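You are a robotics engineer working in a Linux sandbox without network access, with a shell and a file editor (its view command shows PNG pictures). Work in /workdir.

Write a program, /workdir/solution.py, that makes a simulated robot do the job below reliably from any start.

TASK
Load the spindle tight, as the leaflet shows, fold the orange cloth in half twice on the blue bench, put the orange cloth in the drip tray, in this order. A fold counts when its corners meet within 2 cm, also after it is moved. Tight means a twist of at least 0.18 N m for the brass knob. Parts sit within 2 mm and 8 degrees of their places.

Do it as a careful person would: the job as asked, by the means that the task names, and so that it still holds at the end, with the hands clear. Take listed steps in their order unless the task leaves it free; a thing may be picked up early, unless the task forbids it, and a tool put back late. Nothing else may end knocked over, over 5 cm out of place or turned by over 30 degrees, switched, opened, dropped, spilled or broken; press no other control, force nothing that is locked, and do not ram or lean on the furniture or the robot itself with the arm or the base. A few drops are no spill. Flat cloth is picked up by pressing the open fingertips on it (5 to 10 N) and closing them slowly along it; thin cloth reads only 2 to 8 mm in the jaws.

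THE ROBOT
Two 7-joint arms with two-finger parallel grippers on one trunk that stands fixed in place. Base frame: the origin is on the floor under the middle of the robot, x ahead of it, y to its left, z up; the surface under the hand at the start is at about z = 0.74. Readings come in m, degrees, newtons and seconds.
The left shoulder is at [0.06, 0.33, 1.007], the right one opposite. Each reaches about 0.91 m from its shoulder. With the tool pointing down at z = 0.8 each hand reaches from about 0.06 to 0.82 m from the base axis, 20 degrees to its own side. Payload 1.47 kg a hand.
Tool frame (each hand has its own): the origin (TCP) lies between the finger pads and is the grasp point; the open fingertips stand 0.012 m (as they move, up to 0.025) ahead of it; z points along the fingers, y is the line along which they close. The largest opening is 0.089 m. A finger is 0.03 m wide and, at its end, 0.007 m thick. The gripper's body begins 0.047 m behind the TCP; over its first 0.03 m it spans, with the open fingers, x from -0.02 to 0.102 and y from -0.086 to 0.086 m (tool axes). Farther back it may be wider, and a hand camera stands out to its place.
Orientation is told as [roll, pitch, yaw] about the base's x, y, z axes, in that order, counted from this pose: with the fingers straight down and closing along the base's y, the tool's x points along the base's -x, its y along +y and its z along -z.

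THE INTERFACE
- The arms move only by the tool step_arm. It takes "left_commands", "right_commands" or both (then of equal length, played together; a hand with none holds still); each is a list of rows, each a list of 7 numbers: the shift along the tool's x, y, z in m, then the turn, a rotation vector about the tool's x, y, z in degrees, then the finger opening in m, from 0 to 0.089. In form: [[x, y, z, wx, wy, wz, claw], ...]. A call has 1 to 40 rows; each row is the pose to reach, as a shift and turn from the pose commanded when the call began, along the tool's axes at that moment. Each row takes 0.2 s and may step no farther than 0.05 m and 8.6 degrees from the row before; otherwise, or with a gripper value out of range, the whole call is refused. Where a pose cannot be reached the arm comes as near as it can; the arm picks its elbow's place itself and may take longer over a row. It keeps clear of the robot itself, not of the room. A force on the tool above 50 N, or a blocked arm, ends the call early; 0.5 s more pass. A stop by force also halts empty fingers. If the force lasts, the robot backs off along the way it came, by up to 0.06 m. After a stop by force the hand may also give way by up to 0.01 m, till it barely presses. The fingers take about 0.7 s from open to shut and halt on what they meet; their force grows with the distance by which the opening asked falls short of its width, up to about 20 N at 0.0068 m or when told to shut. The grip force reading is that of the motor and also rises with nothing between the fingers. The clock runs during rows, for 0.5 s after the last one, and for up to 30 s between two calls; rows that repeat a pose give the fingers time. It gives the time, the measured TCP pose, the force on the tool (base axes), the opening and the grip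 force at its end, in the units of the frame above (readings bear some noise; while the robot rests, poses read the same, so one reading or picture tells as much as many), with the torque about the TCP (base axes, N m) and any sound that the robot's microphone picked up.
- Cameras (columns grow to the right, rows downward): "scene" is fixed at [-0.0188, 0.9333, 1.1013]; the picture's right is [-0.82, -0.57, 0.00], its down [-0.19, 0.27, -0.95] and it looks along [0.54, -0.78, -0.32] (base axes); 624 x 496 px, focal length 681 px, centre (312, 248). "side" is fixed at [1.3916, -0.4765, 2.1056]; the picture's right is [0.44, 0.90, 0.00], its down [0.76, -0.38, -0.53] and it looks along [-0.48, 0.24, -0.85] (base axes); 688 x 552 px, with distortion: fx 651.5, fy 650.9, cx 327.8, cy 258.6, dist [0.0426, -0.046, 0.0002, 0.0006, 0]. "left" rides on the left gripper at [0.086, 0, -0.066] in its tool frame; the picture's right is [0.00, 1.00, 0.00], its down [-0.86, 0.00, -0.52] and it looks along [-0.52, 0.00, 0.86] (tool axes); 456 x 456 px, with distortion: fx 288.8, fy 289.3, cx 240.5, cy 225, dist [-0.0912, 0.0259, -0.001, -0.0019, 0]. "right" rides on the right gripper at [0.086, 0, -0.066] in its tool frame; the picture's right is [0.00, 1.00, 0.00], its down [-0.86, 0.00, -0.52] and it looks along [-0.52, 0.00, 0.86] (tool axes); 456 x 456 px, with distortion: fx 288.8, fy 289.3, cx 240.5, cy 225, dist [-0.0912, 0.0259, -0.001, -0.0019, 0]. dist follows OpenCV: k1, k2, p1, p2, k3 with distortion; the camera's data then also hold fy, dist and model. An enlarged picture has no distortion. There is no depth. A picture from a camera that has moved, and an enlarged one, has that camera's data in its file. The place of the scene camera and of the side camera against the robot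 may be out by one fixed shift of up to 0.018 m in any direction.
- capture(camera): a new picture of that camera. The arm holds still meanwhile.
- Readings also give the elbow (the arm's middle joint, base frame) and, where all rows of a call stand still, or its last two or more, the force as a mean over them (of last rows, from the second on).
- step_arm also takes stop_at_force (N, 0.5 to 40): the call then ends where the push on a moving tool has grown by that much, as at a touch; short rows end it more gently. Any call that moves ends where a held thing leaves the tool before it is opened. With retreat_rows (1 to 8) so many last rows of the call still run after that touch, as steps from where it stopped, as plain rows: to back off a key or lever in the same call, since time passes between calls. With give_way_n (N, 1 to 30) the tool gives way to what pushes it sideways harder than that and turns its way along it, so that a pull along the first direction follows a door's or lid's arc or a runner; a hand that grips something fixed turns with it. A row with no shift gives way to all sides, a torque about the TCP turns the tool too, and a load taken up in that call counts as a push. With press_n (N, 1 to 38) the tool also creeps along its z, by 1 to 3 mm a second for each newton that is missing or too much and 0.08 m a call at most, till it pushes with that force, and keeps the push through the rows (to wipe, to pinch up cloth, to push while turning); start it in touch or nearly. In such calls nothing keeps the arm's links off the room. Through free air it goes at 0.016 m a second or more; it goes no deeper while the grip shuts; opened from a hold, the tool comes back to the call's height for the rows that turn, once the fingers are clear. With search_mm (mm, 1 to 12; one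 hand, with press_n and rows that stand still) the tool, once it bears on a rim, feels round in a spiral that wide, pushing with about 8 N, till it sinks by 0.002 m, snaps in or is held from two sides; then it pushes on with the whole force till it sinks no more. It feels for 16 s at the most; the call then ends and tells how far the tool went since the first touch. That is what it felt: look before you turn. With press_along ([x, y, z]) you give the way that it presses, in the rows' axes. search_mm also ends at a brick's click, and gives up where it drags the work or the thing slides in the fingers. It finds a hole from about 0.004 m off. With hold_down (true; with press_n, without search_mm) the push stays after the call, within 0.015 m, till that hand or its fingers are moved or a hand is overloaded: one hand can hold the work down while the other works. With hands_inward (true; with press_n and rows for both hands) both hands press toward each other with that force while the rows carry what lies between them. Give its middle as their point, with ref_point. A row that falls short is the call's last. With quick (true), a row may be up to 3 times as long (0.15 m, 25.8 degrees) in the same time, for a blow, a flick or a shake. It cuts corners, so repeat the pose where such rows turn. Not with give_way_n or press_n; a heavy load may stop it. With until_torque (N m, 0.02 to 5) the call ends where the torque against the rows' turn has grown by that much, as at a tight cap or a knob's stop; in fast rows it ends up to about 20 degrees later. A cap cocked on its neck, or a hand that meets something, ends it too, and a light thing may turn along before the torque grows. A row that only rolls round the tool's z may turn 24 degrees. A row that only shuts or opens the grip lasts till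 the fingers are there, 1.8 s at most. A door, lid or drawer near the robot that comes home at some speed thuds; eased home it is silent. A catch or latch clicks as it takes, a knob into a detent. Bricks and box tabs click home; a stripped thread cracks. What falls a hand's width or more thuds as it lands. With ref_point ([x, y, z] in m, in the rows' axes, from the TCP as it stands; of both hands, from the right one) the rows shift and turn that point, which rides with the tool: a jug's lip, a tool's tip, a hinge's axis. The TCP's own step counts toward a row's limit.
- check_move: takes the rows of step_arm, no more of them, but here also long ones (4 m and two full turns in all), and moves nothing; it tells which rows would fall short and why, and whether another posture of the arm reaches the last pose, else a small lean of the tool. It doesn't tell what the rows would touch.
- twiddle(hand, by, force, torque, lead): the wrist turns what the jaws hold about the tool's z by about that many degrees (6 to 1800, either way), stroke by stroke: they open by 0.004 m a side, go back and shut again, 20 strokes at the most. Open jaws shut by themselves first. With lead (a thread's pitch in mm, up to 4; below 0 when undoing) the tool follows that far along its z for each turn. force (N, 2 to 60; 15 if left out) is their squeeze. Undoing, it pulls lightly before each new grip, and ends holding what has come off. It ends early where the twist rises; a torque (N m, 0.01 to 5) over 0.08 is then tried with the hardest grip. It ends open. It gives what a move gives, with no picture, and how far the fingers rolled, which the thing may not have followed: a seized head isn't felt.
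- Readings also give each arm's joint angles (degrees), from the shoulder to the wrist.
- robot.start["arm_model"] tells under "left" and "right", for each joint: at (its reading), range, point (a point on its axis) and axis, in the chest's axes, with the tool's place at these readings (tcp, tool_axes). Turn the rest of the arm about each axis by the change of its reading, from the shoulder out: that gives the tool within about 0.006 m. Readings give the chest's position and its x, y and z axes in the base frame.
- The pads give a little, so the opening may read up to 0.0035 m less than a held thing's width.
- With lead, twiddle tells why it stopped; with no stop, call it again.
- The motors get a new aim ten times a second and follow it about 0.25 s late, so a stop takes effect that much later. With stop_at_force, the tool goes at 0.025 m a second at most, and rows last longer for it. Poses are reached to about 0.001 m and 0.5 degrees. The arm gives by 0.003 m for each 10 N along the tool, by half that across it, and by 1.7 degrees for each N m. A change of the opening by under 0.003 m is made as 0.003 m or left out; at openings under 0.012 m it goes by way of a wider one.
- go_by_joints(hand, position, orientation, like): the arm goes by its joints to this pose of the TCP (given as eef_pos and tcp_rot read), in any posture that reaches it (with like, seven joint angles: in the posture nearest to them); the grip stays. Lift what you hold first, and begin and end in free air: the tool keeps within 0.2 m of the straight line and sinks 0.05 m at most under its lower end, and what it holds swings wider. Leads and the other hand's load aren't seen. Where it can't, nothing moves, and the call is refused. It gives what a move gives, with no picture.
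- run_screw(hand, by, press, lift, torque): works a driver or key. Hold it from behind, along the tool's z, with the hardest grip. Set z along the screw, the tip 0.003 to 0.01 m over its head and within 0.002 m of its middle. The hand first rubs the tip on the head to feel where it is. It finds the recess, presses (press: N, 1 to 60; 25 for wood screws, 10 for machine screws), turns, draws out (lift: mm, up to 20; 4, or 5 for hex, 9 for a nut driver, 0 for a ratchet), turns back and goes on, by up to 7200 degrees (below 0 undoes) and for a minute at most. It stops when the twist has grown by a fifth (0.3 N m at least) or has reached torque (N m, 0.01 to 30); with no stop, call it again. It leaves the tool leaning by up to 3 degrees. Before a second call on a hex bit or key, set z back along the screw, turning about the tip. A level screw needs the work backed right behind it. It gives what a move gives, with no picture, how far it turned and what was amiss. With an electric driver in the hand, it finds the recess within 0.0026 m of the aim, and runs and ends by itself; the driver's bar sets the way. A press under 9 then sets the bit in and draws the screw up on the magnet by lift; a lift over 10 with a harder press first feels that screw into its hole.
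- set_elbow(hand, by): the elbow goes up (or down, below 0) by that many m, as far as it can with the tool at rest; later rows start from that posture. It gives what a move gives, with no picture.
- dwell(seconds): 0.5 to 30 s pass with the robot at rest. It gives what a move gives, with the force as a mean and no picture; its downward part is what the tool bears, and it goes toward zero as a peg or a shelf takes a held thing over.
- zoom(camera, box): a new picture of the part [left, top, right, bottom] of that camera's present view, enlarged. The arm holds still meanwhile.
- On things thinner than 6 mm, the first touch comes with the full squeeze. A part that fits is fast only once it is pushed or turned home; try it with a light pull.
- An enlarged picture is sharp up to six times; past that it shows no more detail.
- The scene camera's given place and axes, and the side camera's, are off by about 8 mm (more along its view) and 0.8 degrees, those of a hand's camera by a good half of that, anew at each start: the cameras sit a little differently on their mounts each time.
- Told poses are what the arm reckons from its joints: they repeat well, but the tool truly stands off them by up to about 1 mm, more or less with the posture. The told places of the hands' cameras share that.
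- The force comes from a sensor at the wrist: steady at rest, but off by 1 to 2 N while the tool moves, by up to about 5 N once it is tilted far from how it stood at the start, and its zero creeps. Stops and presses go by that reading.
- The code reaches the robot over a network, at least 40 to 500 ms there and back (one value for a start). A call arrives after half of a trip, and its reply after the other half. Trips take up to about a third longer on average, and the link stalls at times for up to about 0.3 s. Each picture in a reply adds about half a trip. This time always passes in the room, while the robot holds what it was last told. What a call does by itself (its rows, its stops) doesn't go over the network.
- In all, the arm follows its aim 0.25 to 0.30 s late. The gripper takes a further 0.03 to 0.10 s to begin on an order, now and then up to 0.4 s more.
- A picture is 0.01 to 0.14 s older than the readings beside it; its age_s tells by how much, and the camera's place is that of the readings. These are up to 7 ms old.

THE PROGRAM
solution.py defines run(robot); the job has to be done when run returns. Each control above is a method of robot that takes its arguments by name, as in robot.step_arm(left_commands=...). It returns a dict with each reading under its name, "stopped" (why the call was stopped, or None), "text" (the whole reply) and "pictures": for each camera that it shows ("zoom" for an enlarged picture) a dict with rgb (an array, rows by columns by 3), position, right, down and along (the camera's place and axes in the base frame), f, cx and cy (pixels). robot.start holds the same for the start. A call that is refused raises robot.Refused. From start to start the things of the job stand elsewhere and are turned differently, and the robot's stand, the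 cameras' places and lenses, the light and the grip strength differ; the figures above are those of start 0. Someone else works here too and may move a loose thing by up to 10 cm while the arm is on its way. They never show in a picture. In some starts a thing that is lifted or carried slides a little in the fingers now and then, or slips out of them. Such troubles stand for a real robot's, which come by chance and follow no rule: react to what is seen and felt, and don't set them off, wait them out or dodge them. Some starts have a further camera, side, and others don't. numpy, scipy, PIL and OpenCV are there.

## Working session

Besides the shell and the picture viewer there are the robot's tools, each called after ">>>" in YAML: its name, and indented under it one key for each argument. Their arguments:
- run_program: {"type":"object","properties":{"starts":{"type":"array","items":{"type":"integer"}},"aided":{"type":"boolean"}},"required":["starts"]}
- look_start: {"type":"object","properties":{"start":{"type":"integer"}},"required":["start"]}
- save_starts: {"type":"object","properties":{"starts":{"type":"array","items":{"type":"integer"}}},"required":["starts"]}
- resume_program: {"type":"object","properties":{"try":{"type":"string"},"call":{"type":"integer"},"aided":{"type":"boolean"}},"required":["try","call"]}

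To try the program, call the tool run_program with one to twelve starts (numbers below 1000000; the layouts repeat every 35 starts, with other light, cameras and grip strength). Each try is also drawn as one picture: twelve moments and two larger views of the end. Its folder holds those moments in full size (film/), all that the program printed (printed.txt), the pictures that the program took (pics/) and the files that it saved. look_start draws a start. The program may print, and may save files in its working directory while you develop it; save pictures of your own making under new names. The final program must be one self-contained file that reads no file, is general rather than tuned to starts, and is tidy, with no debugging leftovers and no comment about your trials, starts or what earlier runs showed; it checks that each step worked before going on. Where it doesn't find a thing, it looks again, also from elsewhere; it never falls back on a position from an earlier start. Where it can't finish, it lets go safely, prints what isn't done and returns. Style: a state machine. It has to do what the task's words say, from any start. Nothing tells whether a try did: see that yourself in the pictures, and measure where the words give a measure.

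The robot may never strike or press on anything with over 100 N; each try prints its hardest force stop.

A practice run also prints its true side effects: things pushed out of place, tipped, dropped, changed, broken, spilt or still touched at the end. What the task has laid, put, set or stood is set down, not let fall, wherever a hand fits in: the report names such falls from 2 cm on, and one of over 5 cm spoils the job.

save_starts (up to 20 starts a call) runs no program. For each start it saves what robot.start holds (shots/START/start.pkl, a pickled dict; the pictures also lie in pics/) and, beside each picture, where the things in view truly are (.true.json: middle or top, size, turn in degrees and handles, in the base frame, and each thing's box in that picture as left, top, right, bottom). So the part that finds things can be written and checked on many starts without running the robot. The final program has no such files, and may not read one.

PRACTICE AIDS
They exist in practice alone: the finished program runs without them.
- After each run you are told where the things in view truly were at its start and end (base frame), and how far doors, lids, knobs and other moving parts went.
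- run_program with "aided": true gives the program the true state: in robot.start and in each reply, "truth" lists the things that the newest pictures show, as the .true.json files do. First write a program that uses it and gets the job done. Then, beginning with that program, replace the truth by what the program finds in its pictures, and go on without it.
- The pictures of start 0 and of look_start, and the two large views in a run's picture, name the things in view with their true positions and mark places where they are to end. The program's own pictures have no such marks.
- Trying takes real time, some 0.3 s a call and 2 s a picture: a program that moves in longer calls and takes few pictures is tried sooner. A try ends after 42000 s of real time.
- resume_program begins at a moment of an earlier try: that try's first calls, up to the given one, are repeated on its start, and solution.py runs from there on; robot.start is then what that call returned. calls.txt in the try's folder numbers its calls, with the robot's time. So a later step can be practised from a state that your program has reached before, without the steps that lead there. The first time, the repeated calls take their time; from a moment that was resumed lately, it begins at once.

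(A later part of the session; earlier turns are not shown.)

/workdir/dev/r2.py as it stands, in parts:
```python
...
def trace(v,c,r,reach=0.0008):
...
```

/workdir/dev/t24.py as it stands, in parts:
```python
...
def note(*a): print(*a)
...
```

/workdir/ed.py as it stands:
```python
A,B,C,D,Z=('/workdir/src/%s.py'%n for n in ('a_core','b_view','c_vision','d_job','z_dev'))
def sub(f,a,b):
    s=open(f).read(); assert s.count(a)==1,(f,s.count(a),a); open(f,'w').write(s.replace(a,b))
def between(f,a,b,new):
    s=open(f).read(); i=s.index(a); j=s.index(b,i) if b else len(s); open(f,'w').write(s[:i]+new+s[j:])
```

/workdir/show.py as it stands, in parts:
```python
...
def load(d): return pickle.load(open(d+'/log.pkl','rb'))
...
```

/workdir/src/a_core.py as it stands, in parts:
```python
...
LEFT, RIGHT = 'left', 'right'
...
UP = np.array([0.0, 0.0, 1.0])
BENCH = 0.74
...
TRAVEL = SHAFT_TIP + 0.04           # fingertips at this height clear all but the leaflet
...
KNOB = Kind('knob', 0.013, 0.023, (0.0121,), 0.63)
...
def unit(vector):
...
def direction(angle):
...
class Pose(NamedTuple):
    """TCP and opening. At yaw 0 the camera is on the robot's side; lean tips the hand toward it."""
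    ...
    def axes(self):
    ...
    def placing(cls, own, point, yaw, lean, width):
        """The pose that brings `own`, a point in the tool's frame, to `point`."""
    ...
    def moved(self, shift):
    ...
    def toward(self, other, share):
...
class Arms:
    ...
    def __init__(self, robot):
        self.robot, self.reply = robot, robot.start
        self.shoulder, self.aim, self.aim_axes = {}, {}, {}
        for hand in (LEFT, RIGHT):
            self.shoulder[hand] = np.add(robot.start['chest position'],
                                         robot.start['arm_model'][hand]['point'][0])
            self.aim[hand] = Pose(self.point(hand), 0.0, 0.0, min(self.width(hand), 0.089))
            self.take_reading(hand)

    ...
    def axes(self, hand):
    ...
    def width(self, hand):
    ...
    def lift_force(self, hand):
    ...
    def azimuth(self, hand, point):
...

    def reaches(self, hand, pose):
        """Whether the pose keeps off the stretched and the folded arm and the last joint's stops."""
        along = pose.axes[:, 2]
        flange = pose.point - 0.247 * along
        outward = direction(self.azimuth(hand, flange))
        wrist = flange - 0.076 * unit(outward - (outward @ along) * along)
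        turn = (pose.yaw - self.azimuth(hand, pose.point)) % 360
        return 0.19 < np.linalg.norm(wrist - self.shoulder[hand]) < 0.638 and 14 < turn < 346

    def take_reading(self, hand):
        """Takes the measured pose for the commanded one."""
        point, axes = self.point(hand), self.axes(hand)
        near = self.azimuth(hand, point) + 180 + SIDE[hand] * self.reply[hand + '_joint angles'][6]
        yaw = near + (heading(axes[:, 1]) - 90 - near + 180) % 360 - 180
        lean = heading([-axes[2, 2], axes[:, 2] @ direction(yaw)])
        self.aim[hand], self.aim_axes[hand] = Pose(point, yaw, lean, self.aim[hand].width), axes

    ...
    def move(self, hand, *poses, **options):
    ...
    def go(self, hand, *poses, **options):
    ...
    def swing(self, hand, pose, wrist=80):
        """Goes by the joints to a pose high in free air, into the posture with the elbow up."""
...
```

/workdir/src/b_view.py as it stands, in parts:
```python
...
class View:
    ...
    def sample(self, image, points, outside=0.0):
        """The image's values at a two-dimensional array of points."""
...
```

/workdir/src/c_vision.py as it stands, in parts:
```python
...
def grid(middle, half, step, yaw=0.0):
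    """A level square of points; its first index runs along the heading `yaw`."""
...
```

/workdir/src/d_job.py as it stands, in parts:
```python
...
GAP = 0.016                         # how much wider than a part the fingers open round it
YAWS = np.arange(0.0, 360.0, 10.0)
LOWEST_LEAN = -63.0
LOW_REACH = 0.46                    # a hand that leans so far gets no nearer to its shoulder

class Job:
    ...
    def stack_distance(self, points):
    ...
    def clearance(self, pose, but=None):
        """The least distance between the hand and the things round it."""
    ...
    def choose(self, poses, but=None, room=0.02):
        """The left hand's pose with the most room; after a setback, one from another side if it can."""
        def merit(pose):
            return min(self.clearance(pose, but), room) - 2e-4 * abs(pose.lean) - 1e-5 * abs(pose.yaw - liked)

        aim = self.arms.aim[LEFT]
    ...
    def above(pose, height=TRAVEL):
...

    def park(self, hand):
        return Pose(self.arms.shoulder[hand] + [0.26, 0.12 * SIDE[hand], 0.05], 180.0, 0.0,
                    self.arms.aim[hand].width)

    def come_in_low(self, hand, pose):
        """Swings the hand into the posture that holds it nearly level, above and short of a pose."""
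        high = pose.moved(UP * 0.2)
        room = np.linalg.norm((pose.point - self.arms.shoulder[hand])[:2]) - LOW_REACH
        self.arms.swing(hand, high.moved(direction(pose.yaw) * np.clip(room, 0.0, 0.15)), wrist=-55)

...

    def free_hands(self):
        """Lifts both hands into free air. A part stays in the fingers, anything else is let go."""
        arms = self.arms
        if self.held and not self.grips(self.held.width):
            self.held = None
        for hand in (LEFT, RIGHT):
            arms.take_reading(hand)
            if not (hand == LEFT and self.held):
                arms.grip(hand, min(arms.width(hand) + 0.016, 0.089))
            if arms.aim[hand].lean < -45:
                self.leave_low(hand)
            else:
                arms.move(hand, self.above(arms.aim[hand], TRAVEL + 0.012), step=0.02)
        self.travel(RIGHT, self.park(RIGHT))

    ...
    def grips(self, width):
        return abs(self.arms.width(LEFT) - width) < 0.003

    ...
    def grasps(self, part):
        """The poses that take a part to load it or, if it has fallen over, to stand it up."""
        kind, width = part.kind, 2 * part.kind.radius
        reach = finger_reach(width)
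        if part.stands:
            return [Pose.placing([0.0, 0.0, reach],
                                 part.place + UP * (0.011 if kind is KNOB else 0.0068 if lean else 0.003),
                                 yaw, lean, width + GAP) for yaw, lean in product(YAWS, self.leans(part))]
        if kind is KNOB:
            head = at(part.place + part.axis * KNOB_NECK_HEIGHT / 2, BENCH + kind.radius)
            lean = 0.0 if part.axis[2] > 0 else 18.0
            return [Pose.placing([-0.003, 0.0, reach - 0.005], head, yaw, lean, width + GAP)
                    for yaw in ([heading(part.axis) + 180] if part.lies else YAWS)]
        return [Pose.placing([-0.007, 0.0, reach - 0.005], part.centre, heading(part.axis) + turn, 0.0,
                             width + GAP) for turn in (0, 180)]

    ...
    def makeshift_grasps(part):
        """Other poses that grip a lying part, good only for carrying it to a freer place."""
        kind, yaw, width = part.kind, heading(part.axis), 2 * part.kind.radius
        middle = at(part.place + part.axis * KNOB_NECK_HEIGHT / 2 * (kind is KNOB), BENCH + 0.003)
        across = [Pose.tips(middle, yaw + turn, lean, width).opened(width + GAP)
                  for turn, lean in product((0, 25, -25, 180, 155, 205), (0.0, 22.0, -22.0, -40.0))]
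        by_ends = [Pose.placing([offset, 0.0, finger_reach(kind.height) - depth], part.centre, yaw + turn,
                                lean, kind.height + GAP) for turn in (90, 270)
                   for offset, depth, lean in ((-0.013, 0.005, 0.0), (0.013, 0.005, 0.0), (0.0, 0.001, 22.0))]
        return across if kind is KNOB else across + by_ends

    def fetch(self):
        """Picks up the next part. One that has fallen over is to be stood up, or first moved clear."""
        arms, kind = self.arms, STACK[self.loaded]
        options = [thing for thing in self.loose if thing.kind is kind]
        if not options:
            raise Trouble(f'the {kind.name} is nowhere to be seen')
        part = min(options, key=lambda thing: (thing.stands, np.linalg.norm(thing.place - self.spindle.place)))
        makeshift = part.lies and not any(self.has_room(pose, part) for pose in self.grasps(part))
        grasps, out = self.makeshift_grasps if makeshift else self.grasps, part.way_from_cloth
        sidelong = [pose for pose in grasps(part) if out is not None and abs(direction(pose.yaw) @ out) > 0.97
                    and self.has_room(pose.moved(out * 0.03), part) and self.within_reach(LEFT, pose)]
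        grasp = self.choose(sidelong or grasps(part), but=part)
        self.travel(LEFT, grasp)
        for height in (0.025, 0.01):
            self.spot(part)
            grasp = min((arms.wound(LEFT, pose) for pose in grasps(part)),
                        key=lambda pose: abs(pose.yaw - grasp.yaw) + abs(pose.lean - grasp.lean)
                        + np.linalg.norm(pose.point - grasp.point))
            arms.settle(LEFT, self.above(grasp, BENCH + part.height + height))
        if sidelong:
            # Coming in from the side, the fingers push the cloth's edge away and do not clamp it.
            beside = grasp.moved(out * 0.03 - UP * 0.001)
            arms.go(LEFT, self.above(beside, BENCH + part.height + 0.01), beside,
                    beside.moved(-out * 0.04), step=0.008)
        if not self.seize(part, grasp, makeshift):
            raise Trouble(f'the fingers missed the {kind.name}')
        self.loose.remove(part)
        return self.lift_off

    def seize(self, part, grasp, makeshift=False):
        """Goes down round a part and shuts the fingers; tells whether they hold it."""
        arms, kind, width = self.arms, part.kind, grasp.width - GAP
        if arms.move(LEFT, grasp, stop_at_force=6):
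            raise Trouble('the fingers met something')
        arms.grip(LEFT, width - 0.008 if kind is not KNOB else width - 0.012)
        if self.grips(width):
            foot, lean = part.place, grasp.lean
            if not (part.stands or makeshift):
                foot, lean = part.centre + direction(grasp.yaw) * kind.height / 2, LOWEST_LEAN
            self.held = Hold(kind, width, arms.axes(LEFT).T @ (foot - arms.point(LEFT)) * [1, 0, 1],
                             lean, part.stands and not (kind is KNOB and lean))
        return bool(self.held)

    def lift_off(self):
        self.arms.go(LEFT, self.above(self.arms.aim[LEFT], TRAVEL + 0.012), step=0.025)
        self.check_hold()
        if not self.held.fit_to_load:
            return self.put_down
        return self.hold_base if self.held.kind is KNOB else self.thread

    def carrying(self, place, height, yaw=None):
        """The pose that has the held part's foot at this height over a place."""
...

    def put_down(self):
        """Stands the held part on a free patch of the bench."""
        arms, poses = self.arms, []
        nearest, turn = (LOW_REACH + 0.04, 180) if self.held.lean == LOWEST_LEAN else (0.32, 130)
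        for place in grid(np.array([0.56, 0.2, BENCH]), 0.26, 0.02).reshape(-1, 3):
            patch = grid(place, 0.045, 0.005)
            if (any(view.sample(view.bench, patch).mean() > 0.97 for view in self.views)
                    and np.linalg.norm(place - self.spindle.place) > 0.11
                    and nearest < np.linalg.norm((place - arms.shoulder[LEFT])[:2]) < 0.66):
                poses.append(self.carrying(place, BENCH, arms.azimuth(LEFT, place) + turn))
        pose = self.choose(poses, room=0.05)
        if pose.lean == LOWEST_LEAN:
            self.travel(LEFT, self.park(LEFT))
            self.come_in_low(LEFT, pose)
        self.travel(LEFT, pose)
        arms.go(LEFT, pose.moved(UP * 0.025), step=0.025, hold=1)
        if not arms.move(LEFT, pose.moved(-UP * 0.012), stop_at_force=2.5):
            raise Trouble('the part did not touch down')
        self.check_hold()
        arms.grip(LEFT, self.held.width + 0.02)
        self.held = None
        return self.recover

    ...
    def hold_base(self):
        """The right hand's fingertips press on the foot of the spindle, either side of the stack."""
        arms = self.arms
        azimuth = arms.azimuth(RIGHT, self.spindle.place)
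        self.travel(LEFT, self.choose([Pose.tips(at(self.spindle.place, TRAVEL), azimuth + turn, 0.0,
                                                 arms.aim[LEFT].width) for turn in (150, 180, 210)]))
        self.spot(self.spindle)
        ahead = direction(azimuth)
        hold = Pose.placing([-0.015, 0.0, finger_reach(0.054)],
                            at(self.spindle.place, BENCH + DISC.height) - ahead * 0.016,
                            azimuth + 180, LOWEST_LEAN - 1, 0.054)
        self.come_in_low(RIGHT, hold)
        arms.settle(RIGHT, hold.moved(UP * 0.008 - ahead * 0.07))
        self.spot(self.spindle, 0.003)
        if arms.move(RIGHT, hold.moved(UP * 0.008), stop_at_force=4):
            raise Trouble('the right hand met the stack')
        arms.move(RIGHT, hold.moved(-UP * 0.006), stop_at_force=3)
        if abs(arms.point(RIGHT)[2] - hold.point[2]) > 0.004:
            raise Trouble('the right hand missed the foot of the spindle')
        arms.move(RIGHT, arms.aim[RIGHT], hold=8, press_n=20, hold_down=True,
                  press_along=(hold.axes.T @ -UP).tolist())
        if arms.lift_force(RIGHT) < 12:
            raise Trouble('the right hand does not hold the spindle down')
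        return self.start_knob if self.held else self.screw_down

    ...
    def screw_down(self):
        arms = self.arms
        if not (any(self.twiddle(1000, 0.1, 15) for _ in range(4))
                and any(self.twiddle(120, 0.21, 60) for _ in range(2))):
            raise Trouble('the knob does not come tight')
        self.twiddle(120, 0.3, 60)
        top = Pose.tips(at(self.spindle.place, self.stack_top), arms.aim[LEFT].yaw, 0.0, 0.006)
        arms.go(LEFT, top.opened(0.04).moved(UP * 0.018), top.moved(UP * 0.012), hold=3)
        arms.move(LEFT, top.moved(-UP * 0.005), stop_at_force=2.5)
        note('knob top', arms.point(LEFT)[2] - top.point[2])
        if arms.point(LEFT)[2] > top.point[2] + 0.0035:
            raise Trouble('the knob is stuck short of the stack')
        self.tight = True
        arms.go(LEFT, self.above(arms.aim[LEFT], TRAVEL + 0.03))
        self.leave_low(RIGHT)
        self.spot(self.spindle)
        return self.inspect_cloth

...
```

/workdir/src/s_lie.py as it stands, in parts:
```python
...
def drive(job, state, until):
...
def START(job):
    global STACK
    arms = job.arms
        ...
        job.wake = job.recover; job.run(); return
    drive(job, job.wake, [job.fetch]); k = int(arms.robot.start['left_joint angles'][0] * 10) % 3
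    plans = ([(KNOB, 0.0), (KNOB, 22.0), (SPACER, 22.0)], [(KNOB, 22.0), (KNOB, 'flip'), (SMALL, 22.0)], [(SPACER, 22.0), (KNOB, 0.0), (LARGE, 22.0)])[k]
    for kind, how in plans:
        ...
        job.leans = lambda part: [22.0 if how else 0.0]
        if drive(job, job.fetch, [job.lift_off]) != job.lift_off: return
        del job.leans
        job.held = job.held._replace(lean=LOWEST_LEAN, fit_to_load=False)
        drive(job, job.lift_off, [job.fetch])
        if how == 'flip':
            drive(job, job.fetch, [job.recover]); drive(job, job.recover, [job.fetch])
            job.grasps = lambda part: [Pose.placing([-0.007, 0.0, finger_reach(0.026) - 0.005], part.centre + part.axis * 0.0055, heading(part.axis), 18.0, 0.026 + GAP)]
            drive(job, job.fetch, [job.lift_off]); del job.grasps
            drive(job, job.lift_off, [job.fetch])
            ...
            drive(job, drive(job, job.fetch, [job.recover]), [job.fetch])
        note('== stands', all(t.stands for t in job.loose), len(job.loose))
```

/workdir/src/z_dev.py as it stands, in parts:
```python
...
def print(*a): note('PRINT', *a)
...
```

View /workdir/v.png

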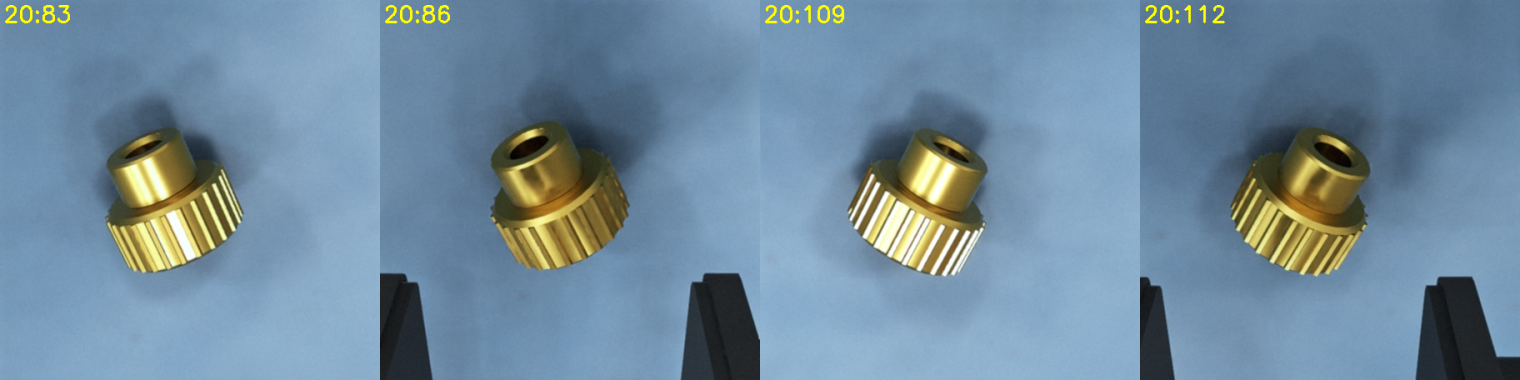

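```bash
cd /workdir && python3 - <<'E'
import pickle
s=pickle.load(open('shots/17/start.pkl','rb')); print(s['arm_model']['left']['range'])
from ed import *
sub(D,"product((0, 25, -25, 180, 155, 205), (0.0","product((0, 180), (0.0")
sub(D,'''LOWEST_LEAN = -63.0
''','''RAISING_LEAN = -58.0                # tips a fallen part up far enough for it to settle on its foot
HOLDING_LEAN = -64.0                # keeps the hand on the spindle's foot under the other hand
''')
sub(D,"azimuth + 180, LOWEST_LEAN - 1, 0.054)","azimuth + 180, HOLDING_LEAN, 0.054)")
sub(D,"kind.height / 2, LOWEST_LEAN","kind.height / 2, RAISING_LEAN")
sub(D,'''            lean = 0.0 if part.axis[2] > 0 else 18.0
            return [Pose.placing([-0.003, 0.0, reach - 0.005], head, yaw, lean, width + GAP)''','''            return [Pose.placing([-0.003, 0.0, reach - 0.005], head, yaw, 18.0, width + GAP)''')
sub(D,"return abs(self.arms.width(LEFT) - width) < 0.003","return abs(self.arms.width(LEFT) - width) < 0.004")
sub(D,'''        self.loose.remove(part)
        return self.lift_off
''','''        self.loose.remove(part)
        return self.lift_off if self.held.fit_to_load else self.put_down
''')
sub(D,'''        if not self.held.fit_to_load:
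            return self.put_down
''','')
sub(D,'''            return min(self.clearance(pose, but), room) - 2e-4 * abs(pose.lean) - 1e-5 * abs(pose.yaw - liked)
''','''            return (min(self.clearance(pose, but), room) - 2e-4 * abs(pose.lean)
                    - 1e-5 * abs(pose.yaw - liked) - 0.03 * np.linalg.norm(pose.point - aim.point))
''')
between(D,'    def put_down','        if not arms.move(LEFT, pose.moved(-UP * 0.012)','''    def put_down(self):
        """Stands the held part on a free patch of the bench, with the hand side-on to its arm."""
        arms, poses = self.arms, []
        turn = 90 if arms.turn(LEFT, arms.aim[LEFT]) < 180 else 270
        for place in grid(np.array([0.56, 0.2, BENCH]), 0.26, 0.02).reshape(-1, 3):
            pose = self.carrying(place, BENCH, arms.azimuth(LEFT, place) + turn)
            if (any(view.sample(view.bench, grid(place, 0.045, 0.005)).mean() > 0.97 for view in self.views)
                    and np.linalg.norm(place - self.spindle.place) > 0.11
                    and self.stack_distance(arms.wrist(LEFT, pose)[None]) > 0.1
                    and 0.34 < np.linalg.norm((place - arms.shoulder[LEFT])[:2]) < 0.62):
                poses.append(pose)
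        pose = self.choose(poses, room=0.05)
        self.carry_low(pose)
        arms.go(LEFT, pose.moved(UP * 0.025), step=0.025, hold=1)
''')
sub(D,'''    def park(self, hand):''','''    def carry_low(self, goal):
        """Takes the left hand over its goal by the lowest way that is clear."""
        def room(way):
            return min(0.025, *(self.clearance(way[0].toward(way[1], share)) for share in np.linspace(0, 1, 16)))

        ways = [(self.above(self.arms.aim[LEFT], height), self.above(goal, height))
                for height in np.linspace(BENCH + 0.045, TRAVEL + 0.012, 9)]
        self.arms.go(LEFT, *max(ways, key=room), step=0.025)

    def park(self, hand):''')
between(A,'    def reaches','    def take_reading','''    def turn(self, hand, pose):
        return (pose.yaw - self.azimuth(hand, pose.point)) % 360

    def wrist(self, hand, pose):
        along = pose.axes[:, 2]
        flange = pose.point - 0.247 * along
        outward = direction(self.azimuth(hand, flange))
        return flange - 0.076 * unit(outward - (outward @ along) * along)

    def reaches(self, hand, pose):
        """Whether the pose keeps off a stretched or folded arm, a straight wrist and the last joint's stops."""
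        turn = self.turn(hand, pose)
        return (0.19 < np.linalg.norm(self.wrist(hand, pose) - self.shoulder[hand]) < 0.638
                and 14 < turn < 346 and (pose.lean > -35 or abs(turn - 180) > 50))

''')
between(D,'    def come_in_low','    def free_hands','''    def come_in_low(self, pose):
        """Swings the right hand into the posture that holds it nearly level, above and short of a pose."""
        room = np.linalg.norm((pose.point - self.arms.shoulder[RIGHT])[:2]) - LOW_REACH
        self.arms.swing(RIGHT, pose.moved(UP * 0.2 + direction(pose.yaw) * np.clip(room, 0.0, 0.15)), wrist=-55)

    def leave_low(self):
        """Takes the load off the nearly level right hand, draws it back and swings it upright."""
        arms = self.arms
        for _ in range(6):
            arms.move(RIGHT, arms.aim[RIGHT].moved(UP * 0.007), step=0.004, hold=2)
            if arms.lift_force(RIGHT) < 2.5:
                break
        arms.take_reading(RIGHT)
        pose, back = arms.aim[RIGHT], direction(arms.aim[RIGHT].yaw)
        arms.go(RIGHT, pose.moved(UP * 0.008), pose.moved(UP * 0.015 + back * 0.05), step=0.012)
        room = np.linalg.norm((pose.point - arms.shoulder[RIGHT])[:2]) - LOW_REACH
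        arms.go(RIGHT, pose.moved(UP * 0.2 + back * np.clip(room, 0.0, 0.08)))
        arms.swing(RIGHT, self.park(RIGHT))

''')
sub(D,'''            if arms.aim[hand].lean < -45:
                self.leave_low(hand)''','''            if hand == RIGHT and arms.aim[hand].lean < -45:
                self.leave_low()''')
sub(D,"self.come_in_low(RIGHT, hold)","self.come_in_low(hold)")
sub(D,"self.leave_low(RIGHT)","self.leave_low()")
s=open('src/s_lie.py').read()
s=s.replace("LOWEST_LEAN","RAISING_LEAN").replace("if drive(job, job.fetch, [job.lift_off]) != job.lift_off: return","if drive(job, job.fetch, [job.lift_off, job.put_down]) not in (job.lift_off, job.put_down): return").replace("drive(job, job.lift_off, [job.fetch])","drive(job, job.put_down, [job.fetch])").replace("drive(job, job.fetch, [job.lift_off]); del","drive(job, job.fetch, [job.put_down]); del")
s=s.replace("""            drive(job, job.fetch, [job.recover]); drive(job, job.recover, [job.fetch])
""","").replace("if how == 'flip':","if how == 'flip' and job.loose and [t for t in job.loose if t.kind is KNOB and t.lies]:")
s=s.replace("        note('== stands'","        if len(job.loose) < 7: note('== lost'); return\n        note('== stands'").replace("[job.fetch])","[job.fetch, job.feel_stack])")
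open('src/s_lie.py','w').write(s)
E
grep -n "take_reading" -A7 src/a_core.py | sed -n 9,20p; ./bld a_core b_view c_vision d_job z_dev s_lie; export OMP_NUM_THREADS=1; for s in 17 18 23; do ./mk2 $s | cut -c1-160 | tail -n +6 | sed 's/array//g' | tr '\n' '|'; echo; done
```

```text
[[-175.0, 175.0], [-116.0, 118.0], [-175.0, 175.0], [-3.0, 181.0], [-175.0, 175.0], [-95.0, 178.0], [-175.0, 175.0]]
--
230:    def take_reading(self, hand):
231-        """Takes the measured pose for the commanded one."""
232-        point, axes = self.point(hand), self.axes(hand)
233-        near = self.azimuth(hand, point) + 180 + SIDE[hand] * self.reply[hand + '_joint angles'][6]
234-        yaw = near + (heading(axes[:, 1]) - 90 - near + 180) % 360 - 180
235-        lean = heading([-axes[2, 2], axes[:, 2] @ direction(yaw)])
236-        self.aim[hand], self.aim_axes[hand] = Pose(point, yaw, lean, self.aim[hand].width), axes
237-
--
297:            self.take_reading(hand)
298-        raise Trouble('an arm fell short')
survey seen 2 views 7 missing [] maxerr 1 |== spacer 22.0|fetch put_dow recover survey seen 2 views 7 missing [] maxerr 1 [('spacer', ([0.376, 0.114]), ([0.57, 0.82, 0.  ]), 90)]|== recover|fetch put_dow recover survey seen 2 views 7 missing [] maxerr 1 |== stands True 7|== knob 0.0|fetch put_dow recover survey seen 2 views 7 missing [] maxerr 2 [('knob', ([0.639, 0.431]), ([-0.16,  0.9 ,  0.41]), 66)]|== recover|fetch   spot err 135 knob [3.1, -1.9]|put_dow recover survey seen 2 views 7 missing [] maxerr 1 |== stands True 7|== large stator 22.0|fetch put_dow recover survey seen 2 views 7 missing [] maxerr 1 [('large stator', ([0.398, 0.29 ]), ([0.09, 1.  , 0.  ]), 90)]|== recover|fetch put_dow recover survey seen 2 views 7 missing [] maxerr 1 |== stands True 7|seats [] spot errs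 [0.2, 3.6] time 215 pics 99|
survey seen 2 views 7 missing [] maxerr 1 |== knob 22.0|fetch put_dow recover survey seen 2 views 7 missing [] maxerr 1 [('knob', ([0.292, 0.052]), ([-0.77, -0.64,  0.  ]), 90)]|== recover|fetch put_dow recover survey seen 2 views 7 missing [] maxerr 1 |== stands True 7|== knob flip|fetch put_dow recover survey seen 2 views 7 missing [] maxerr 1 [('knob', ([0.416, 0.451]), ([-0.34,  0.94,  0.  ]), 90)]|fetch put_dow recover survey seen 2 views 7 missing [] maxerr 1 [('knob', ([0.4  , 0.397]), ([-0., -0., -1.]), 180)]|== recover|fetch put_dow recover survey seen 2 views 7 missing [] maxerr 1 [('knob', ([0.42 , 0.458]), ([ 0.34, -0.94,  0.  ]), 90)]|fetch put_dow recover survey seen 2 views 7 missing [] maxerr 1 |== stands True 7|== small stator 22.0|fetch put_dow recover survey seen 2 views 7 missing [] maxerr 1 [('small stator', ([0.597, 0.093]), ([0.42, 0.91, 0.  ]), 90)]|== recover|fetch put_dow recover survey seen 2 views 7 missing [] maxerr 1 |== stands True 7|seats [] spot errs [0.2, 0.4] time 271 pics 123|
survey seen 1 views 7 missing [] maxerr 1 |== knob 0.0|fetch put_dow recover survey seen 1 views 7 missing [] maxerr 2 [('knob', ([0.515, 0.13 ]), ([-0.31, -0.86,  0.41]), 66)]|== recover|fetch   spot err 73 knob [3.3, 1.7]|put_dow recover survey seen 2 views 7 missing [] maxerr 1 |== stands True 7|== knob 22.0|fetch put_dow recover survey seen 2 views 7 missing [] maxerr 1 [('knob', ([0.413, 0.051]), ([-0.57, -0.82,  0.  ]), 90)]|== recover|fetch put_dow recover survey seen 2 views 7 missing [] maxerr 1 |== stands True 7|== spacer 22.0|fetch put_dow recover survey seen 2 views 7 missing [] maxerr 1 [('spacer', ([0.516, 0.073]), ([0.5 , 0.87, 0.  ]), 90)]|== recover|fetch put_dow recover survey seen 2 views 7 missing [] maxerr 1 |==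 stands True 7|seats [] spot errs [0.2, 3.7] time 209 pics 96|
```

```bash
cd /workdir && python3 - <<'E'
from ed import *
sub(D,"grid(np.array([0.56, 0.2, BENCH]), 0.26, 0.02)","grid(np.array([0.56, 0.18, BENCH]), 0.24, 0.02)")
E
./bld a_core b_view c_vision d_job z_dev s_lie; cat > l3 <<'E'
#!/bin/bash
# l3 RUN: compact recovery logs
for d in /workdir/runs/$1_start*; do echo "## ${d##*start}"; awk '/^\[/{if($2!="recover"&&$2!="survey")printf "%s%s ",$1,substr($2,1,5);next}/calibration|^fix|^seats|twiddle|^== recover/{next}{print substr($0,1,190)}' $d/dbg.txt | sed 's/array//g; s/maxerr/e/; s/ missing \[\]//; s/; the commanded pose.*//; s/seen //; s/ views/v/; s/stopped in row/row/; s/[][()]//g; s/  */ /g' | head -${2:-40} | tr '\n' '|'; echo; done
E
chmod +x l3
```

```text
(no output)
```

>>> run_program:
  starts: [17,18,19,20,23,24]
  aided: true

```text
start 17: the program ran to its end; ended at 270 s after 215 calls; force stops 0; side effects: none; picture: runs/052_start17/film.png
truly, at the start (base frame, m): dipping spindle middle [0.519, 0.294, 0.795], turned -88.0 degrees; white spacer middle [0.462, 0.075, 0.747], turned -61.0 degrees; large stator middle [0.433, 0.187, 0.75], turned 111.0 degrees; white spacer middle [0.454, 0.119, 0.747], turned -148.0 degrees; medium stator middle [0.579, 0.168, 0.748], turned 136.0 degrees; white spacer middle [0.569, 0.079, 0.747], turned 19.0 degrees; small stator middle [0.368, 0.433, 0.747], turned -110.0 degrees; brass knob middle [0.64, 0.361, 0.751], turned 78.0 degrees; orange cloth middle [0.551, -0.1, 0.741], its own corners [[0.393, 0.034, 0.741], [0.412, -0.254, 0.741], [0.709, -0.235, 0.741], [0.688, 0.048, 0.741]], 100% lying open; blue bench top [0.65, -0.1, 0.74], turned -90.0 degrees; drip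 tray top [0.479, -0.386, 0.744], turned -85.0 degrees; drip tray middle [0.479, -0.386, 0.75], turned -85.0 degrees
truly, at the end (base frame, m):

start 18: the program ran to its end; ended at 279 s after 300 calls; force stops 0; side effects: none; picture: runs/052_start18/film.png
truly, at the start (base frame, m): dipping spindle middle [0.496, 0.229, 0.795], turned 59.0 degrees; white spacer middle [0.349, 0.231, 0.747], turned -87.0 degrees; large stator middle [0.433, 0.122, 0.75], turned -112.0 degrees; white spacer middle [0.351, 0.068, 0.747], turned 97.0 degrees; medium stator middle [0.545, 0.413, 0.748], turned -78.0 degrees; white spacer middle [0.648, 0.271, 0.747], turned -43.0 degrees; small stator middle [0.544, 0.072, 0.747], turned -79.0 degrees; brass knob middle [0.365, 0.289, 0.751], turned -142.0 degrees; orange cloth middle [0.481, -0.127, 0.741], its own corners [[0.371, 0.049, 0.741], [0.302, -0.232, 0.741], [0.591, -0.303, 0.741], [0.656, -0.026, 0.741]], 100% lying open; blue bench top [0.6, -0.1, 0.74], turned -90.0 degrees; drip tray top [0.492, -0.442, 0.744], turned -74.0 degrees; leaflet middle [0.81, 0.126, 0.873], turned -91.0 degrees; drip tray middle [0.492, -0.442, 0.75], turned -74.0 degrees
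truly, at the end (base frame, m): dipping spindle middle [0.496, 0.229, 0.795], turned 59.0 degrees; white spacer middle [0.349, 0.231, 0.747], turned -87.0 degrees; large stator middle [0.371, 0.13, 0.75], turned -109.0 degrees; white spacer middle [0.351, 0.068, 0.747], turned 97.0 degrees; medium stator middle [0.545, 0.413, 0.748], turned -78.0 degrees; white spacer middle [0.648, 0.271, 0.747], turned -43.0 degrees; small stator middle [0.544, 0.072, 0.747], turned -79.0 degrees; brass knob middle [0.455, 0.2, 0.753], turned 66.0 degrees; orange cloth middle [0.481, -0.127, 0.741], its own corners [[0.371, 0.049, 0.741], [0.302, -0.232, 0.741], [0.591, -0.303, 0.741], [0.656, -0.026, 0.741]], 100% lying open; blue bench top [0.6, -0.1, 0.74], turned -90.0 degrees; drip tray top [0.492, -0.442, 0.744], turned -74.0 degrees; drip tray middle [0.492, -0.442, 0.75], turned -74.0 degrees

start 19: the program ran to its end; ended at 335 s after 224 calls; force stops 0; side effects: none; picture: runs/052_start19/film.png
truly, at the start (base frame, m): dipping spindle middle [0.552, 0.344, 0.795], turned -31.0 degrees; white spacer middle [0.428, 0.45, 0.747], turned -173.0 degrees; large stator middle [0.554, 0.221, 0.75], turned 4.0 degrees; white spacer middle [0.427, 0.33, 0.747], turned 79.0 degrees; medium stator middle [0.512, 0.14, 0.748], turned 178.0 degrees; white spacer middle [0.399, 0.29, 0.747], turned 179.0 degrees; small stator middle [0.394, 0.194, 0.747], turned -18.0 degrees; brass knob middle [0.39, 0.139, 0.751], turned 68.0 degrees; orange cloth middle [0.556, -0.073, 0.741], its own corners [[0.41, 0.074, 0.741], [0.405, -0.215, 0.741], [0.703, -0.22, 0.741], [0.704, 0.064, 0.741]], 100% lying open; blue bench top [0.65, -0.05, 0.74], turned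 -90.0 degrees; drip tray top [0.507, -0.403, 0.744], turned -87.0 degrees
truly, at the end (base frame, m):

start 20: the program ran to its end; ended at 342 s after 275 calls; force stops 0; side effects: none; picture: runs/052_start20/film.png
truly, at the start (base frame, m): dipping spindle middle [0.682, 0.153, 0.795], turned -80.0 degrees; white spacer middle [0.337, 0.172, 0.747], turned -120.0 degrees; large stator middle [0.591, 0.235, 0.75], turned 23.0 degrees; white spacer middle [0.541, 0.46, 0.747], turned 130.0 degrees; medium stator middle [0.485, 0.159, 0.748], turned -96.0 degrees; white spacer middle [0.401, 0.308, 0.747], turned 27.0 degrees; small stator middle [0.488, 0.284, 0.747], turned 22.0 degrees; brass knob middle [0.416, 0.426, 0.751], turned -52.0 degrees; orange cloth middle [0.504, -0.062, 0.741], its own corners [[0.331, 0.053, 0.741], [0.385, -0.231, 0.741], [0.677, -0.176, 0.741], [0.622, 0.102, 0.741]], 100% lying open; blue bench top [0.65, -0.05, 0.74], turned -90.0 degrees; drip tray top [0.613, -0.353, 0.744], turned -77.0 degrees; drip tray middle [0.613, -0.353, 0.75], turned -77.0 degrees
truly, at the end (base frame, m): dipping spindle middle [0.682, 0.153, 0.795], turned -80.0 degrees; white spacer middle [0.337, 0.172, 0.747], turned -120.0 degrees; large stator middle [0.591, 0.235, 0.75], turned 23.0 degrees; white spacer middle [0.541, 0.46, 0.747], turned 130.0 degrees; medium stator middle [0.485, 0.159, 0.748], turned -96.0 degrees; white spacer middle [0.401, 0.308, 0.747], turned 27.0 degrees; small stator middle [0.645, 0.367, 0.747], turned 97.0 degrees; brass knob middle [0.42, 0.18, 0.751], turned -100.0 degrees; orange cloth middle [0.504, -0.062, 0.741], its own corners [[0.331, 0.053, 0.741], [0.385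, -0.231, 0.741], [0.677, -0.176, 0.741], [0.622, 0.102, 0.741]], 100% lying open; blue bench top [0.65, -0.05, 0.74], turned -90.0 degrees; drip tray top [0.613, -0.353, 0.744], turned -77.0 degrees; drip tray middle [0.613, -0.353, 0.75], turned -77.0 degrees

start 23: the program ran to its end; ended at 191 s after 178 calls; force stops 0; side effects: none; picture: runs/052_start23/film.png
truly, at the start (base frame, m): dipping spindle middle [0.645, 0.112, 0.795], turned 99.0 degrees; white spacer middle [0.387, 0.349, 0.747], turned 74.0 degrees; large stator middle [0.577, 0.353, 0.75], turned 148.0 degrees; white spacer middle [0.498, 0.267, 0.747], turned 19.0 degrees; medium stator middle [0.423, 0.247, 0.748], turned -44.0 degrees; white spacer middle [0.669, 0.214, 0.747], turned -99.0 degrees; small stator middle [0.563, 0.24, 0.747], turned 79.0 degrees; brass knob middle [0.47, 0.158, 0.751], turned 51.0 degrees; orange cloth middle [0.584, -0.124, 0.741], its own corners [[0.427, 0.012, 0.741], [0.444, -0.277, 0.741], [0.741, -0.26, 0.741], [0.722, 0.023, 0.741]], 100% lying open; blue bench top [0.7, -0.1, 0.74], turned -90.0 degrees; drip tray top [0.632, -0.452, 0.744], turned -79.0 degrees
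truly, at the end (base frame, m):

start 24: the program ran to its end; ended at 274 s after 226 calls; force stops 0; side effects: none; picture: runs/052_start24/film.png
truly, at the start (base frame, m): dipping spindle middle [0.473, 0.109, 0.795], turned -118.0 degrees; white spacer middle [0.291, 0.091, 0.747], turned -8.0 degrees; large stator middle [0.664, 0.128, 0.75], turned -68.0 degrees; white spacer middle [0.317, 0.217, 0.747], turned -147.0 degrees; medium stator middle [0.448, 0.332, 0.748], turned -47.0 degrees; white spacer middle [0.345, 0.254, 0.747], turned -73.0 degrees; small stator middle [0.379, 0.08, 0.747], turned 151.0 degrees; brass knob middle [0.514, 0.189, 0.751], turned -75.0 degrees; orange cloth middle [0.464, -0.135, 0.741], its own corners [[0.326, 0.02, 0.741], [0.306, -0.268, 0.741], [0.603, -0.29, 0.741], [0.619, -0.006, 0.741]], 100% lying open; blue bench top [0.6, -0.1, 0.74], turned -90.0 degrees; drip tray top [0.523, -0.498, 0.744], turned -100.0 degrees; leaflet middle [0.828, 0.178, 0.873], turned -90.0 degrees
truly, at the end (base frame, m): dipping spindle middle [0.473, 0.109, 0.795], turned -118.0 degrees; white spacer middle [0.599, 0.117, 0.747], turned -115.0 degrees; large stator middle [0.664, 0.128, 0.75], turned -68.0 degrees; white spacer middle [0.317, 0.217, 0.747], turned -147.0 degrees; medium stator middle [0.448, 0.332, 0.748], turned -47.0 degrees; white spacer middle [0.345, 0.254, 0.747], turned -73.0 degrees; small stator middle [0.379, 0.08, 0.747], turned 151.0 degrees; brass knob middle [0.601, 0.398, 0.751], turned -156.0 degrees; orange cloth middle [0.464, -0.135, 0.741], its own corners [[0.326, 0.02, 0.741], [0.306, -0.268, 0.741], [0.603, -0.29, 0.741], [0.619, -0.006, 0.741]], 100%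 lying open; blue bench top [0.6, -0.1, 0.74], turned -90.0 degrees; drip tray top [0.523, -0.498, 0.744], turned -100.0 degrees; drip tray middle [0.523, -0.498, 0.75], turned -100.0 degrees
```

```bash
cd /workdir && ./l3 052
```

```text
## 17
0wake 2v 7 e 6 |14calib 4v 7 e 1 |== spacer 22.0|51fetch 59put_d ! 60 row 6 left hand: the held thing left the tool|PRINT put_down row 6 left hand: the held thing left the tool|2v 7 e 0 |== stands True 7|== knob 0.0|77fetch PRINT fetch the knob is not where it was|2v 7 e 0 |99fetch 108put_d ! 109 row 12 left hand: the held thing left the tool| sound 109 heard: thud|PRINT put_down row 12 left hand: the held thing left the tool|2v 7 e 0 'knob', 0.646, 0.355, -0.09, 1. , 0. , None|126fetch 134put_d 2v 7 e 0 |== stands True 7|== large stator 22.0|155fetch 164put_d 2v 7 e 0 'large stator', 0.564, 0.414, -0.26, 0.97, 0. , None|185fetch 194put_d 2v 7 e 0 |== stands True 7|
## 18
0wake 2v 7 e 9 |14calib PRINT calibrate the large stator is not where it was|2v 7 e 2 |46calib 2v 7 e 2 |== knob 22.0|79fetch 88put_d ! 89 row 9 left hand: the held thing left the tool|PRINT put_down row 9 left hand: the held thing left the tool|5v 7 e 2 'knob', 0.362, 0.168, -0., -0., -1., 180|113fetch 122put_d ! 124 row 5 left hand: the held thing left the tool| sound 124 heard: thud|PRINT put_down row 5 left hand: the held thing left the tool|2v 7 e 2 'knob', 0.617, 0.104, -0., -0., -1., 180|141fetch 151put_d ! 152 row 9 left hand: the held thing left the tool| sound 152 heard: thud|PRINT put_down row 9 left hand: the held thing left the tool|2v 7 e 2 'knob', 0.56, 0.13, -0.91, 0.08, 0.41, 65|170fetch 180put_d ! 181 row 14 left hand: the held thing left the tool| sound 181 heard: thud|PRINT put_down row 14 left hand: the held thing left the tool|2v 7 e 2 'knob',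 0.457, 0.2 , -0.91, 0.42, 0. , 90|198fetch PRINT fetch there is no room for the hand|2v 7 e 2 'knob', 0.457, 0.2 , -0.91, 0.42, 0. , 90|== stands False 7|== knob flip|215fetch PRINT fetch there is no room for the hand|2v 7 e 2 'knob', 0.457, 0.2 , -0.91, 0.42, 0. , 90|232fetch PRINT fetch there is no room for the hand|2v 7 e 2 'knob', 0.457, 0.2 , -0.91, 0.42, 0. , 90|249fetch PRINT fetch there is no room for the hand|2v 7 e 2 'knob', 0.457, 0.2 , -0.91, 0.42, 0. , 90|266fetch PRINT fetch there is no room for the hand|2v 7 e 2 'knob', 0.457, 0.2 , -0.91, 0.42, 0. , 90|283fetch PRINT fetch there is no room for the hand|2v 7 e 2 'knob', 0.457, 0.2 , -0.91, 0.42, 0. , 90|300fetch PRINT fetch there is no room for the hand|
## 19
0wake 2v 7 e 6 |14calib 2v 7 e 1 |== spacer 22.0|47fetch 55put_d 2v 7 e 1 'spacer', 0.344, 0.078, 0.64, 0.77, 0. , 90|76fetch 85put_d 2v 7 e 1 |== stands True 7|== knob 0.0|106fetch 114put_d 2v 7 e 1 'knob', 0.66 , 0.396, -0.09, 1. , 0. , 90|135fetch 144put_d 2v 7 e 1 |== stands True 7|== large stator 22.0|165fetch 173put_d 2v 7 e 2 'large stator', 0.66 , 0.415, -0.17, 0.98, 0. , 90|194fetch 203put_d 2v 7 e 0 |== stands True 7|
## 20
0wake 2v 7 e 10 |14calib 2v 7 e 1 |== knob 22.0|47fetch 56put_d 2v 7 e 1 'knob', 0.4 , 0.394, -0.17, 0.98, 0. , 90|77fetch 85put_d 2v 7 e 1 |== stands True 7|== knob flip|106fetch 115put_d 1v 7 e 1 'knob', 0.414, 0.168, -0.34, -0.94, 0. , 90|134fetch 142put_d 2v 7 e 1 'knob', 0.422, 0.222, -0., -0., -1., 180|163fetch 170put_d 2v 7 e 2 'knob', 0.408, 0.117, 0.57, 0.82, 0. , 90|191fetch 199put_d 1v 7 e 1 |== stands True 7|== small stator 22.0|218fetch 227put_d 2v 7 e 1 'small stator', 0.399, 0.392, 0., 1., 0., 90|248fetch spot err 250 small stator -1.0, 1.8| spot err 253 small stator -1.0, -1.8|257put_d ! 258 row 13 left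 hand: the held thing left the tool|PRINT put_down row 13 left hand: the held thing left the tool|2v 7 e 1 |== stands True 7|
## 23
0wake 1v 7 e 8 |12calib 1v 7 e 1 |== knob 0.0|43fetch 52put_d 1v 7 e 1 'knob', 0.391, 0.164, -0.42, -0.91, 0. , 90|71fetch 80put_d 1v 7 e 1 |== stands True 7|== knob 22.0|99fetch 107put_d 1v 7 e 1 'knob', 0.64 , 0.434, -0.17, 0.98, 0. , 90|126fetch 135put_d 1v 7 e 1 |== stands True 7|== spacer 22.0|154fetch 162put_d ! 163 row 7 left hand: the held thing left the tool|PRINT put_down row 7 left hand: the held thing left the tool|1v 7 e 0 |== stands True 7|
## 24
0wake 2v 7 e 4 |14calib 2v 7 e 2 |== knob 0.0|47fetch 56put_d 2v 7 e 2 'knob', 0.6 , 0.039, -0.5 , -0.87, 0. , 90|77fetch 85put_d 2v 7 e 2 |== stands True 7|== knob 22.0|106fetch 115put_d 2v 7 e 2 'knob', 0.595, 0.316, 0.09, 1. , 0. , 90|136fetch 145put_d 2v 7 e 2 |== stands True 7|== spacer 22.0|166fetch 175put_d 2v 7 e 2 'spacer', 0.6 , 0.052, 0.5 , 0.87, 0. , 90|196fetch 205put_d 2v 7 e 2 |== stands True 7|
```

```bash
cd /workdir && (./tr 052_start18 88 89; ./tr 052_start18 122 124; ./tr 052_start18 151 152; ./tr 052_start18 180 181; echo; ./tr 052_start17 59 60; ./tr 052_start17 108 109; ./tr 052_start17 134 138; echo;  ./tr 052_start20 257 258; ./tr 052_start23 162 163; ./tr 052_start19 144 148) | cut -c1-135; python3 - <<'E'
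import glob,re
# per run: carries and slips
for f in sorted(glob.glob('/workdir/runs/0[3-5]*/trace.txt')):
    rows=[l for l in open(f) if ' step_arm l ' in l or 'go_by_joints l' in l]
    out=[];held=None
    for l in rows:
        m=re.match(r'(\d+) ([\d.]+) \w+ l (\d+) (\{.*?\})? ?\[(.*?)\] \[.*?\] \[.*?\] ([\d.]+) ([\d.]+)',l)
        if not m: continue
        t,w,g=float(m[2]),float(m[6]),float(m[7]); z=float(m[5].split(',')[2])
        if held is None and g>12 and w>0.012 and z<0.79: held=(t,w,z)
        elif held and 'held t' in l: out.append('S%d(%.1fs %d)'%(held[1]*1000,t-held[0],(z-held[2])*1000)); held=None
        elif held and g<3: out.append('.'); held=None
    if any('S' in o for o in out): print(f.split('/')[-2],''.join(out))
E
```

```text
88 97.7  l 1  [0.3735,0.2945,0.7737] [-0.4,-22.0,-150.2] [0.7,0.0,0.3] 0.0264 27.6 [2,7,-2,143,14,50,19] 
89 100.3  l 14  [0.4211,0.1672,0.8173] [-0.2,20.0,-135.0] [0.4,0.0,0.5] 0.0144 0.0 [9,0,22,146,-37,34,106] S 9 : the held t
122 135.3  l 1  [0.3598,0.1779,0.7707] [0.1,-18.0,-80.0] [0.3,0.0,0.6] 0.026 27.8 [3,-2,24,160,55,18,74] 
123 140.1  l 18  [0.6374,0.206,0.9012] [0.4,58.2,-100.5] [0.2,0.0,-1.0] 0.026 28.1 [16,44,23,79,-66,97,132] 
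124 141.5  l 6  [0.6369,0.2075,0.8059] [0.4,58.4,-100.4] [0.0,0.0,-0.1] 0.0136 0.0 [16,54,22,79,-68,93,139] S 5 : the held t
151 168.5  l 1  [0.6058,0.105,0.7712] [0.3,-18.2,-0.1] [0.2,0.3,0.6] 0.0256 28.1 [27,31,-4,115,-18,18,-140] 
152 171.0  l 23  [0.5712,0.1484,0.9097] [-0.4,-6.0,15.7] [0.5,-0.1,0.3] 0.0144 0.0 [20,13,1,111,-4,50,-141] S 9 : the held t
180 200.5  l 1  [0.5453,0.1332,0.7714] [0.1,-18.1,-14.9] [0.5,0.4,1.5] 0.026 27.8 [17,22,3,132,-20,8,-155] 
181 204.0  l 24  [0.4834,0.2322,0.907] [0.0,13.9,31.2] [0.4,-0.3,0.4] 0.0136 0.1 [2,5,7,120,9,66,-144] S 14 : the held 

59 86.2  l 1  [0.4529,0.1299,0.7699] [0.0,-22.0,-79.9] [0.0,-0.2,0.7] 0.0168 20.6 [-17,17,40,143,33,15,89] 
60 88.2  l 15  [0.4328,0.1227,0.8061] [0.4,-3.3,-90.0] [0.2,0.2,0.1] 0.0087 0.1 [-5,8,33,139,-3,32,120] S 6 : the held t
108 140.5  l 1  [0.7267,0.3911,0.7756] [0.2,-0.2,-80.0] [0.0,0.1,0.0] 0.026 27.9 [-4,52,-2,71,2,57,94] 
109 143.9  l 24  [0.6063,0.294,0.8934] [0.3,19.0,-94.5] [0.2,0.0,-0.1] 0.014 0.0 [14,20,-4,104,-21,59,107] S 12 : the held 
134 171.4  l 1  [0.6449,0.3679,0.7709] [-0.1,-18.0,-85.1] [-0.2,-0.3,0.3] 0.0255 28.1 [5,40,-17,96,37,53,62] 
135 177.5  l 22  [0.375,0.0905,0.9003] [0.5,58.0,-125.2] [-1.1,0.2,0.4] 0.0255 28.0 [62,11,2,126,-49,83,144] 
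136 180.2  l 6  [0.3742,0.09,0.7943] [0.5,58.0,-125.2] [-1.2,0.0,0.3] 0.0255 27.9 [63,26,0,126,-52,73,154] 
137 182.3  l 1 {'sf': 2.5} [0.3745,0.0896,0.7704] [0.5,58.0,-125.2] [-1.5,0.1,1.6] 0.0255 28.0 [63,30,-1,125,-53,72,156] S 1 : the forc
138 183.4  l 1  [0.3745,0.0896,0.7704] [0.5,58.0,-125.2] [-1.1,0.3,1.3] 0.0459 0.2 [63,30,-1,125,-53,72,156] 

257 322.2  l 1  [0.3981,0.3828,0.7749] [-0.2,0.0,94.8] [0.2,0.0,0.2] 0.0319 21.9 [77,-52,-92,149,-70,57,-45] 
258 326.2  l 13  [0.6604,0.3088,0.7991] [-0.8,58.2,86.5] [-0.1,0.7,-0.2] 0.0243 0.1 [119,-94,-97,79,-34,72,-89] S 13 : the held 
162 179.7  l 1  [0.6768,0.221,0.7699] [-0.2,-21.7,-139.7] [0.1,0.5,0.2] 0.0167 22.9 [-17,66,43,59,-23,80,57] 
163 181.7  l 18  [0.6763,0.2195,0.8937] [-0.1,-21.6,-139.6] [-0.1,0.1,-0.3] 0.0082 0.1 [-16,59,46,51,-20,94,58] S 7 : the held t
144 217.6  l 1  [0.6567,0.4102,0.7709] [0.1,-18.1,-84.7] [0.4,0.4,0.2] 0.026 27.6 [5,44,-24,90,42,58,57] 
145 222.8  l 16  [0.6374,0.1107,0.8268] [-0.6,57.9,-110.1] [0.0,0.3,-0.2] 0.026 27.8 [67,65,-47,74,-14,71,112] 
146 225.1  l 3  [0.6366,0.1091,0.7944] [-0.5,57.9,-110.1] [-0.1,0.2,-0.2] 0.026 27.9 [66,68,-46,73,-14,70,114] 
147 227.3  l 1 {'sf': 2.5} [0.6361,0.1092,0.771] [-0.5,58.0,-110.1] [0.3,0.4,1.1] 0.026 28.5 [65,70,-45,72,-13,69,115] S 1 : the force 
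148 228.7  l 1  [0.636,0.1092,0.7709] [-0.5,58.0,-110.1] [0.0,0.2,0.7] 0.046 0.0 [65,70,-45,72,-13,69,115] 
031_start3 ....S16(2.0s 155)
033_start0 ...S40(2.0s 159)...S26(2.1s 150)S26(10.1s 85)....
034_start0 ...S40(1.4s 85)..S32(3.8s 160)..
034_start3 .S49(2.0s 156)..S39(1.7s 98)S42(8.0s 179)....
036_start0 .....S32(2.0s 159)..
036_start13 S16(11.4s 54).......
039_start0 ....S16(4.0s 158)...S25(1.8s 130).S27(14.5s 23).............S26(1.5s 99)S25(13.3s 42)....
039_start13 ....S16(1.6s 90)...
039_start3 .....S32(2.0s 148)..
040_start0 .S49(3.6s 156)......
040_start27 .S49(1.6s 101).....S26(3.7s 150).
050_start11 ...S40(3.8s 160)....
050_start12 S16(3.8s 154).......
050_start28 ...S39(1.5s 103)...S26(1.3s 87)..
051_start17 ....S26(1.9s 122)S49(184.4s 301)
051_start18 ..S28(1.2s 87)S28(4.2s 158)
051_start23 ......S25(3.9s 217)....
051_start24 ..S27(3.6s 173)
052_start17 S16(2.0s 36)....
052_start18 S26(2.6s 43)S26(6.2s 35)S25(2.5s 138).
052_start23 ....S16(2.0s 123)
```

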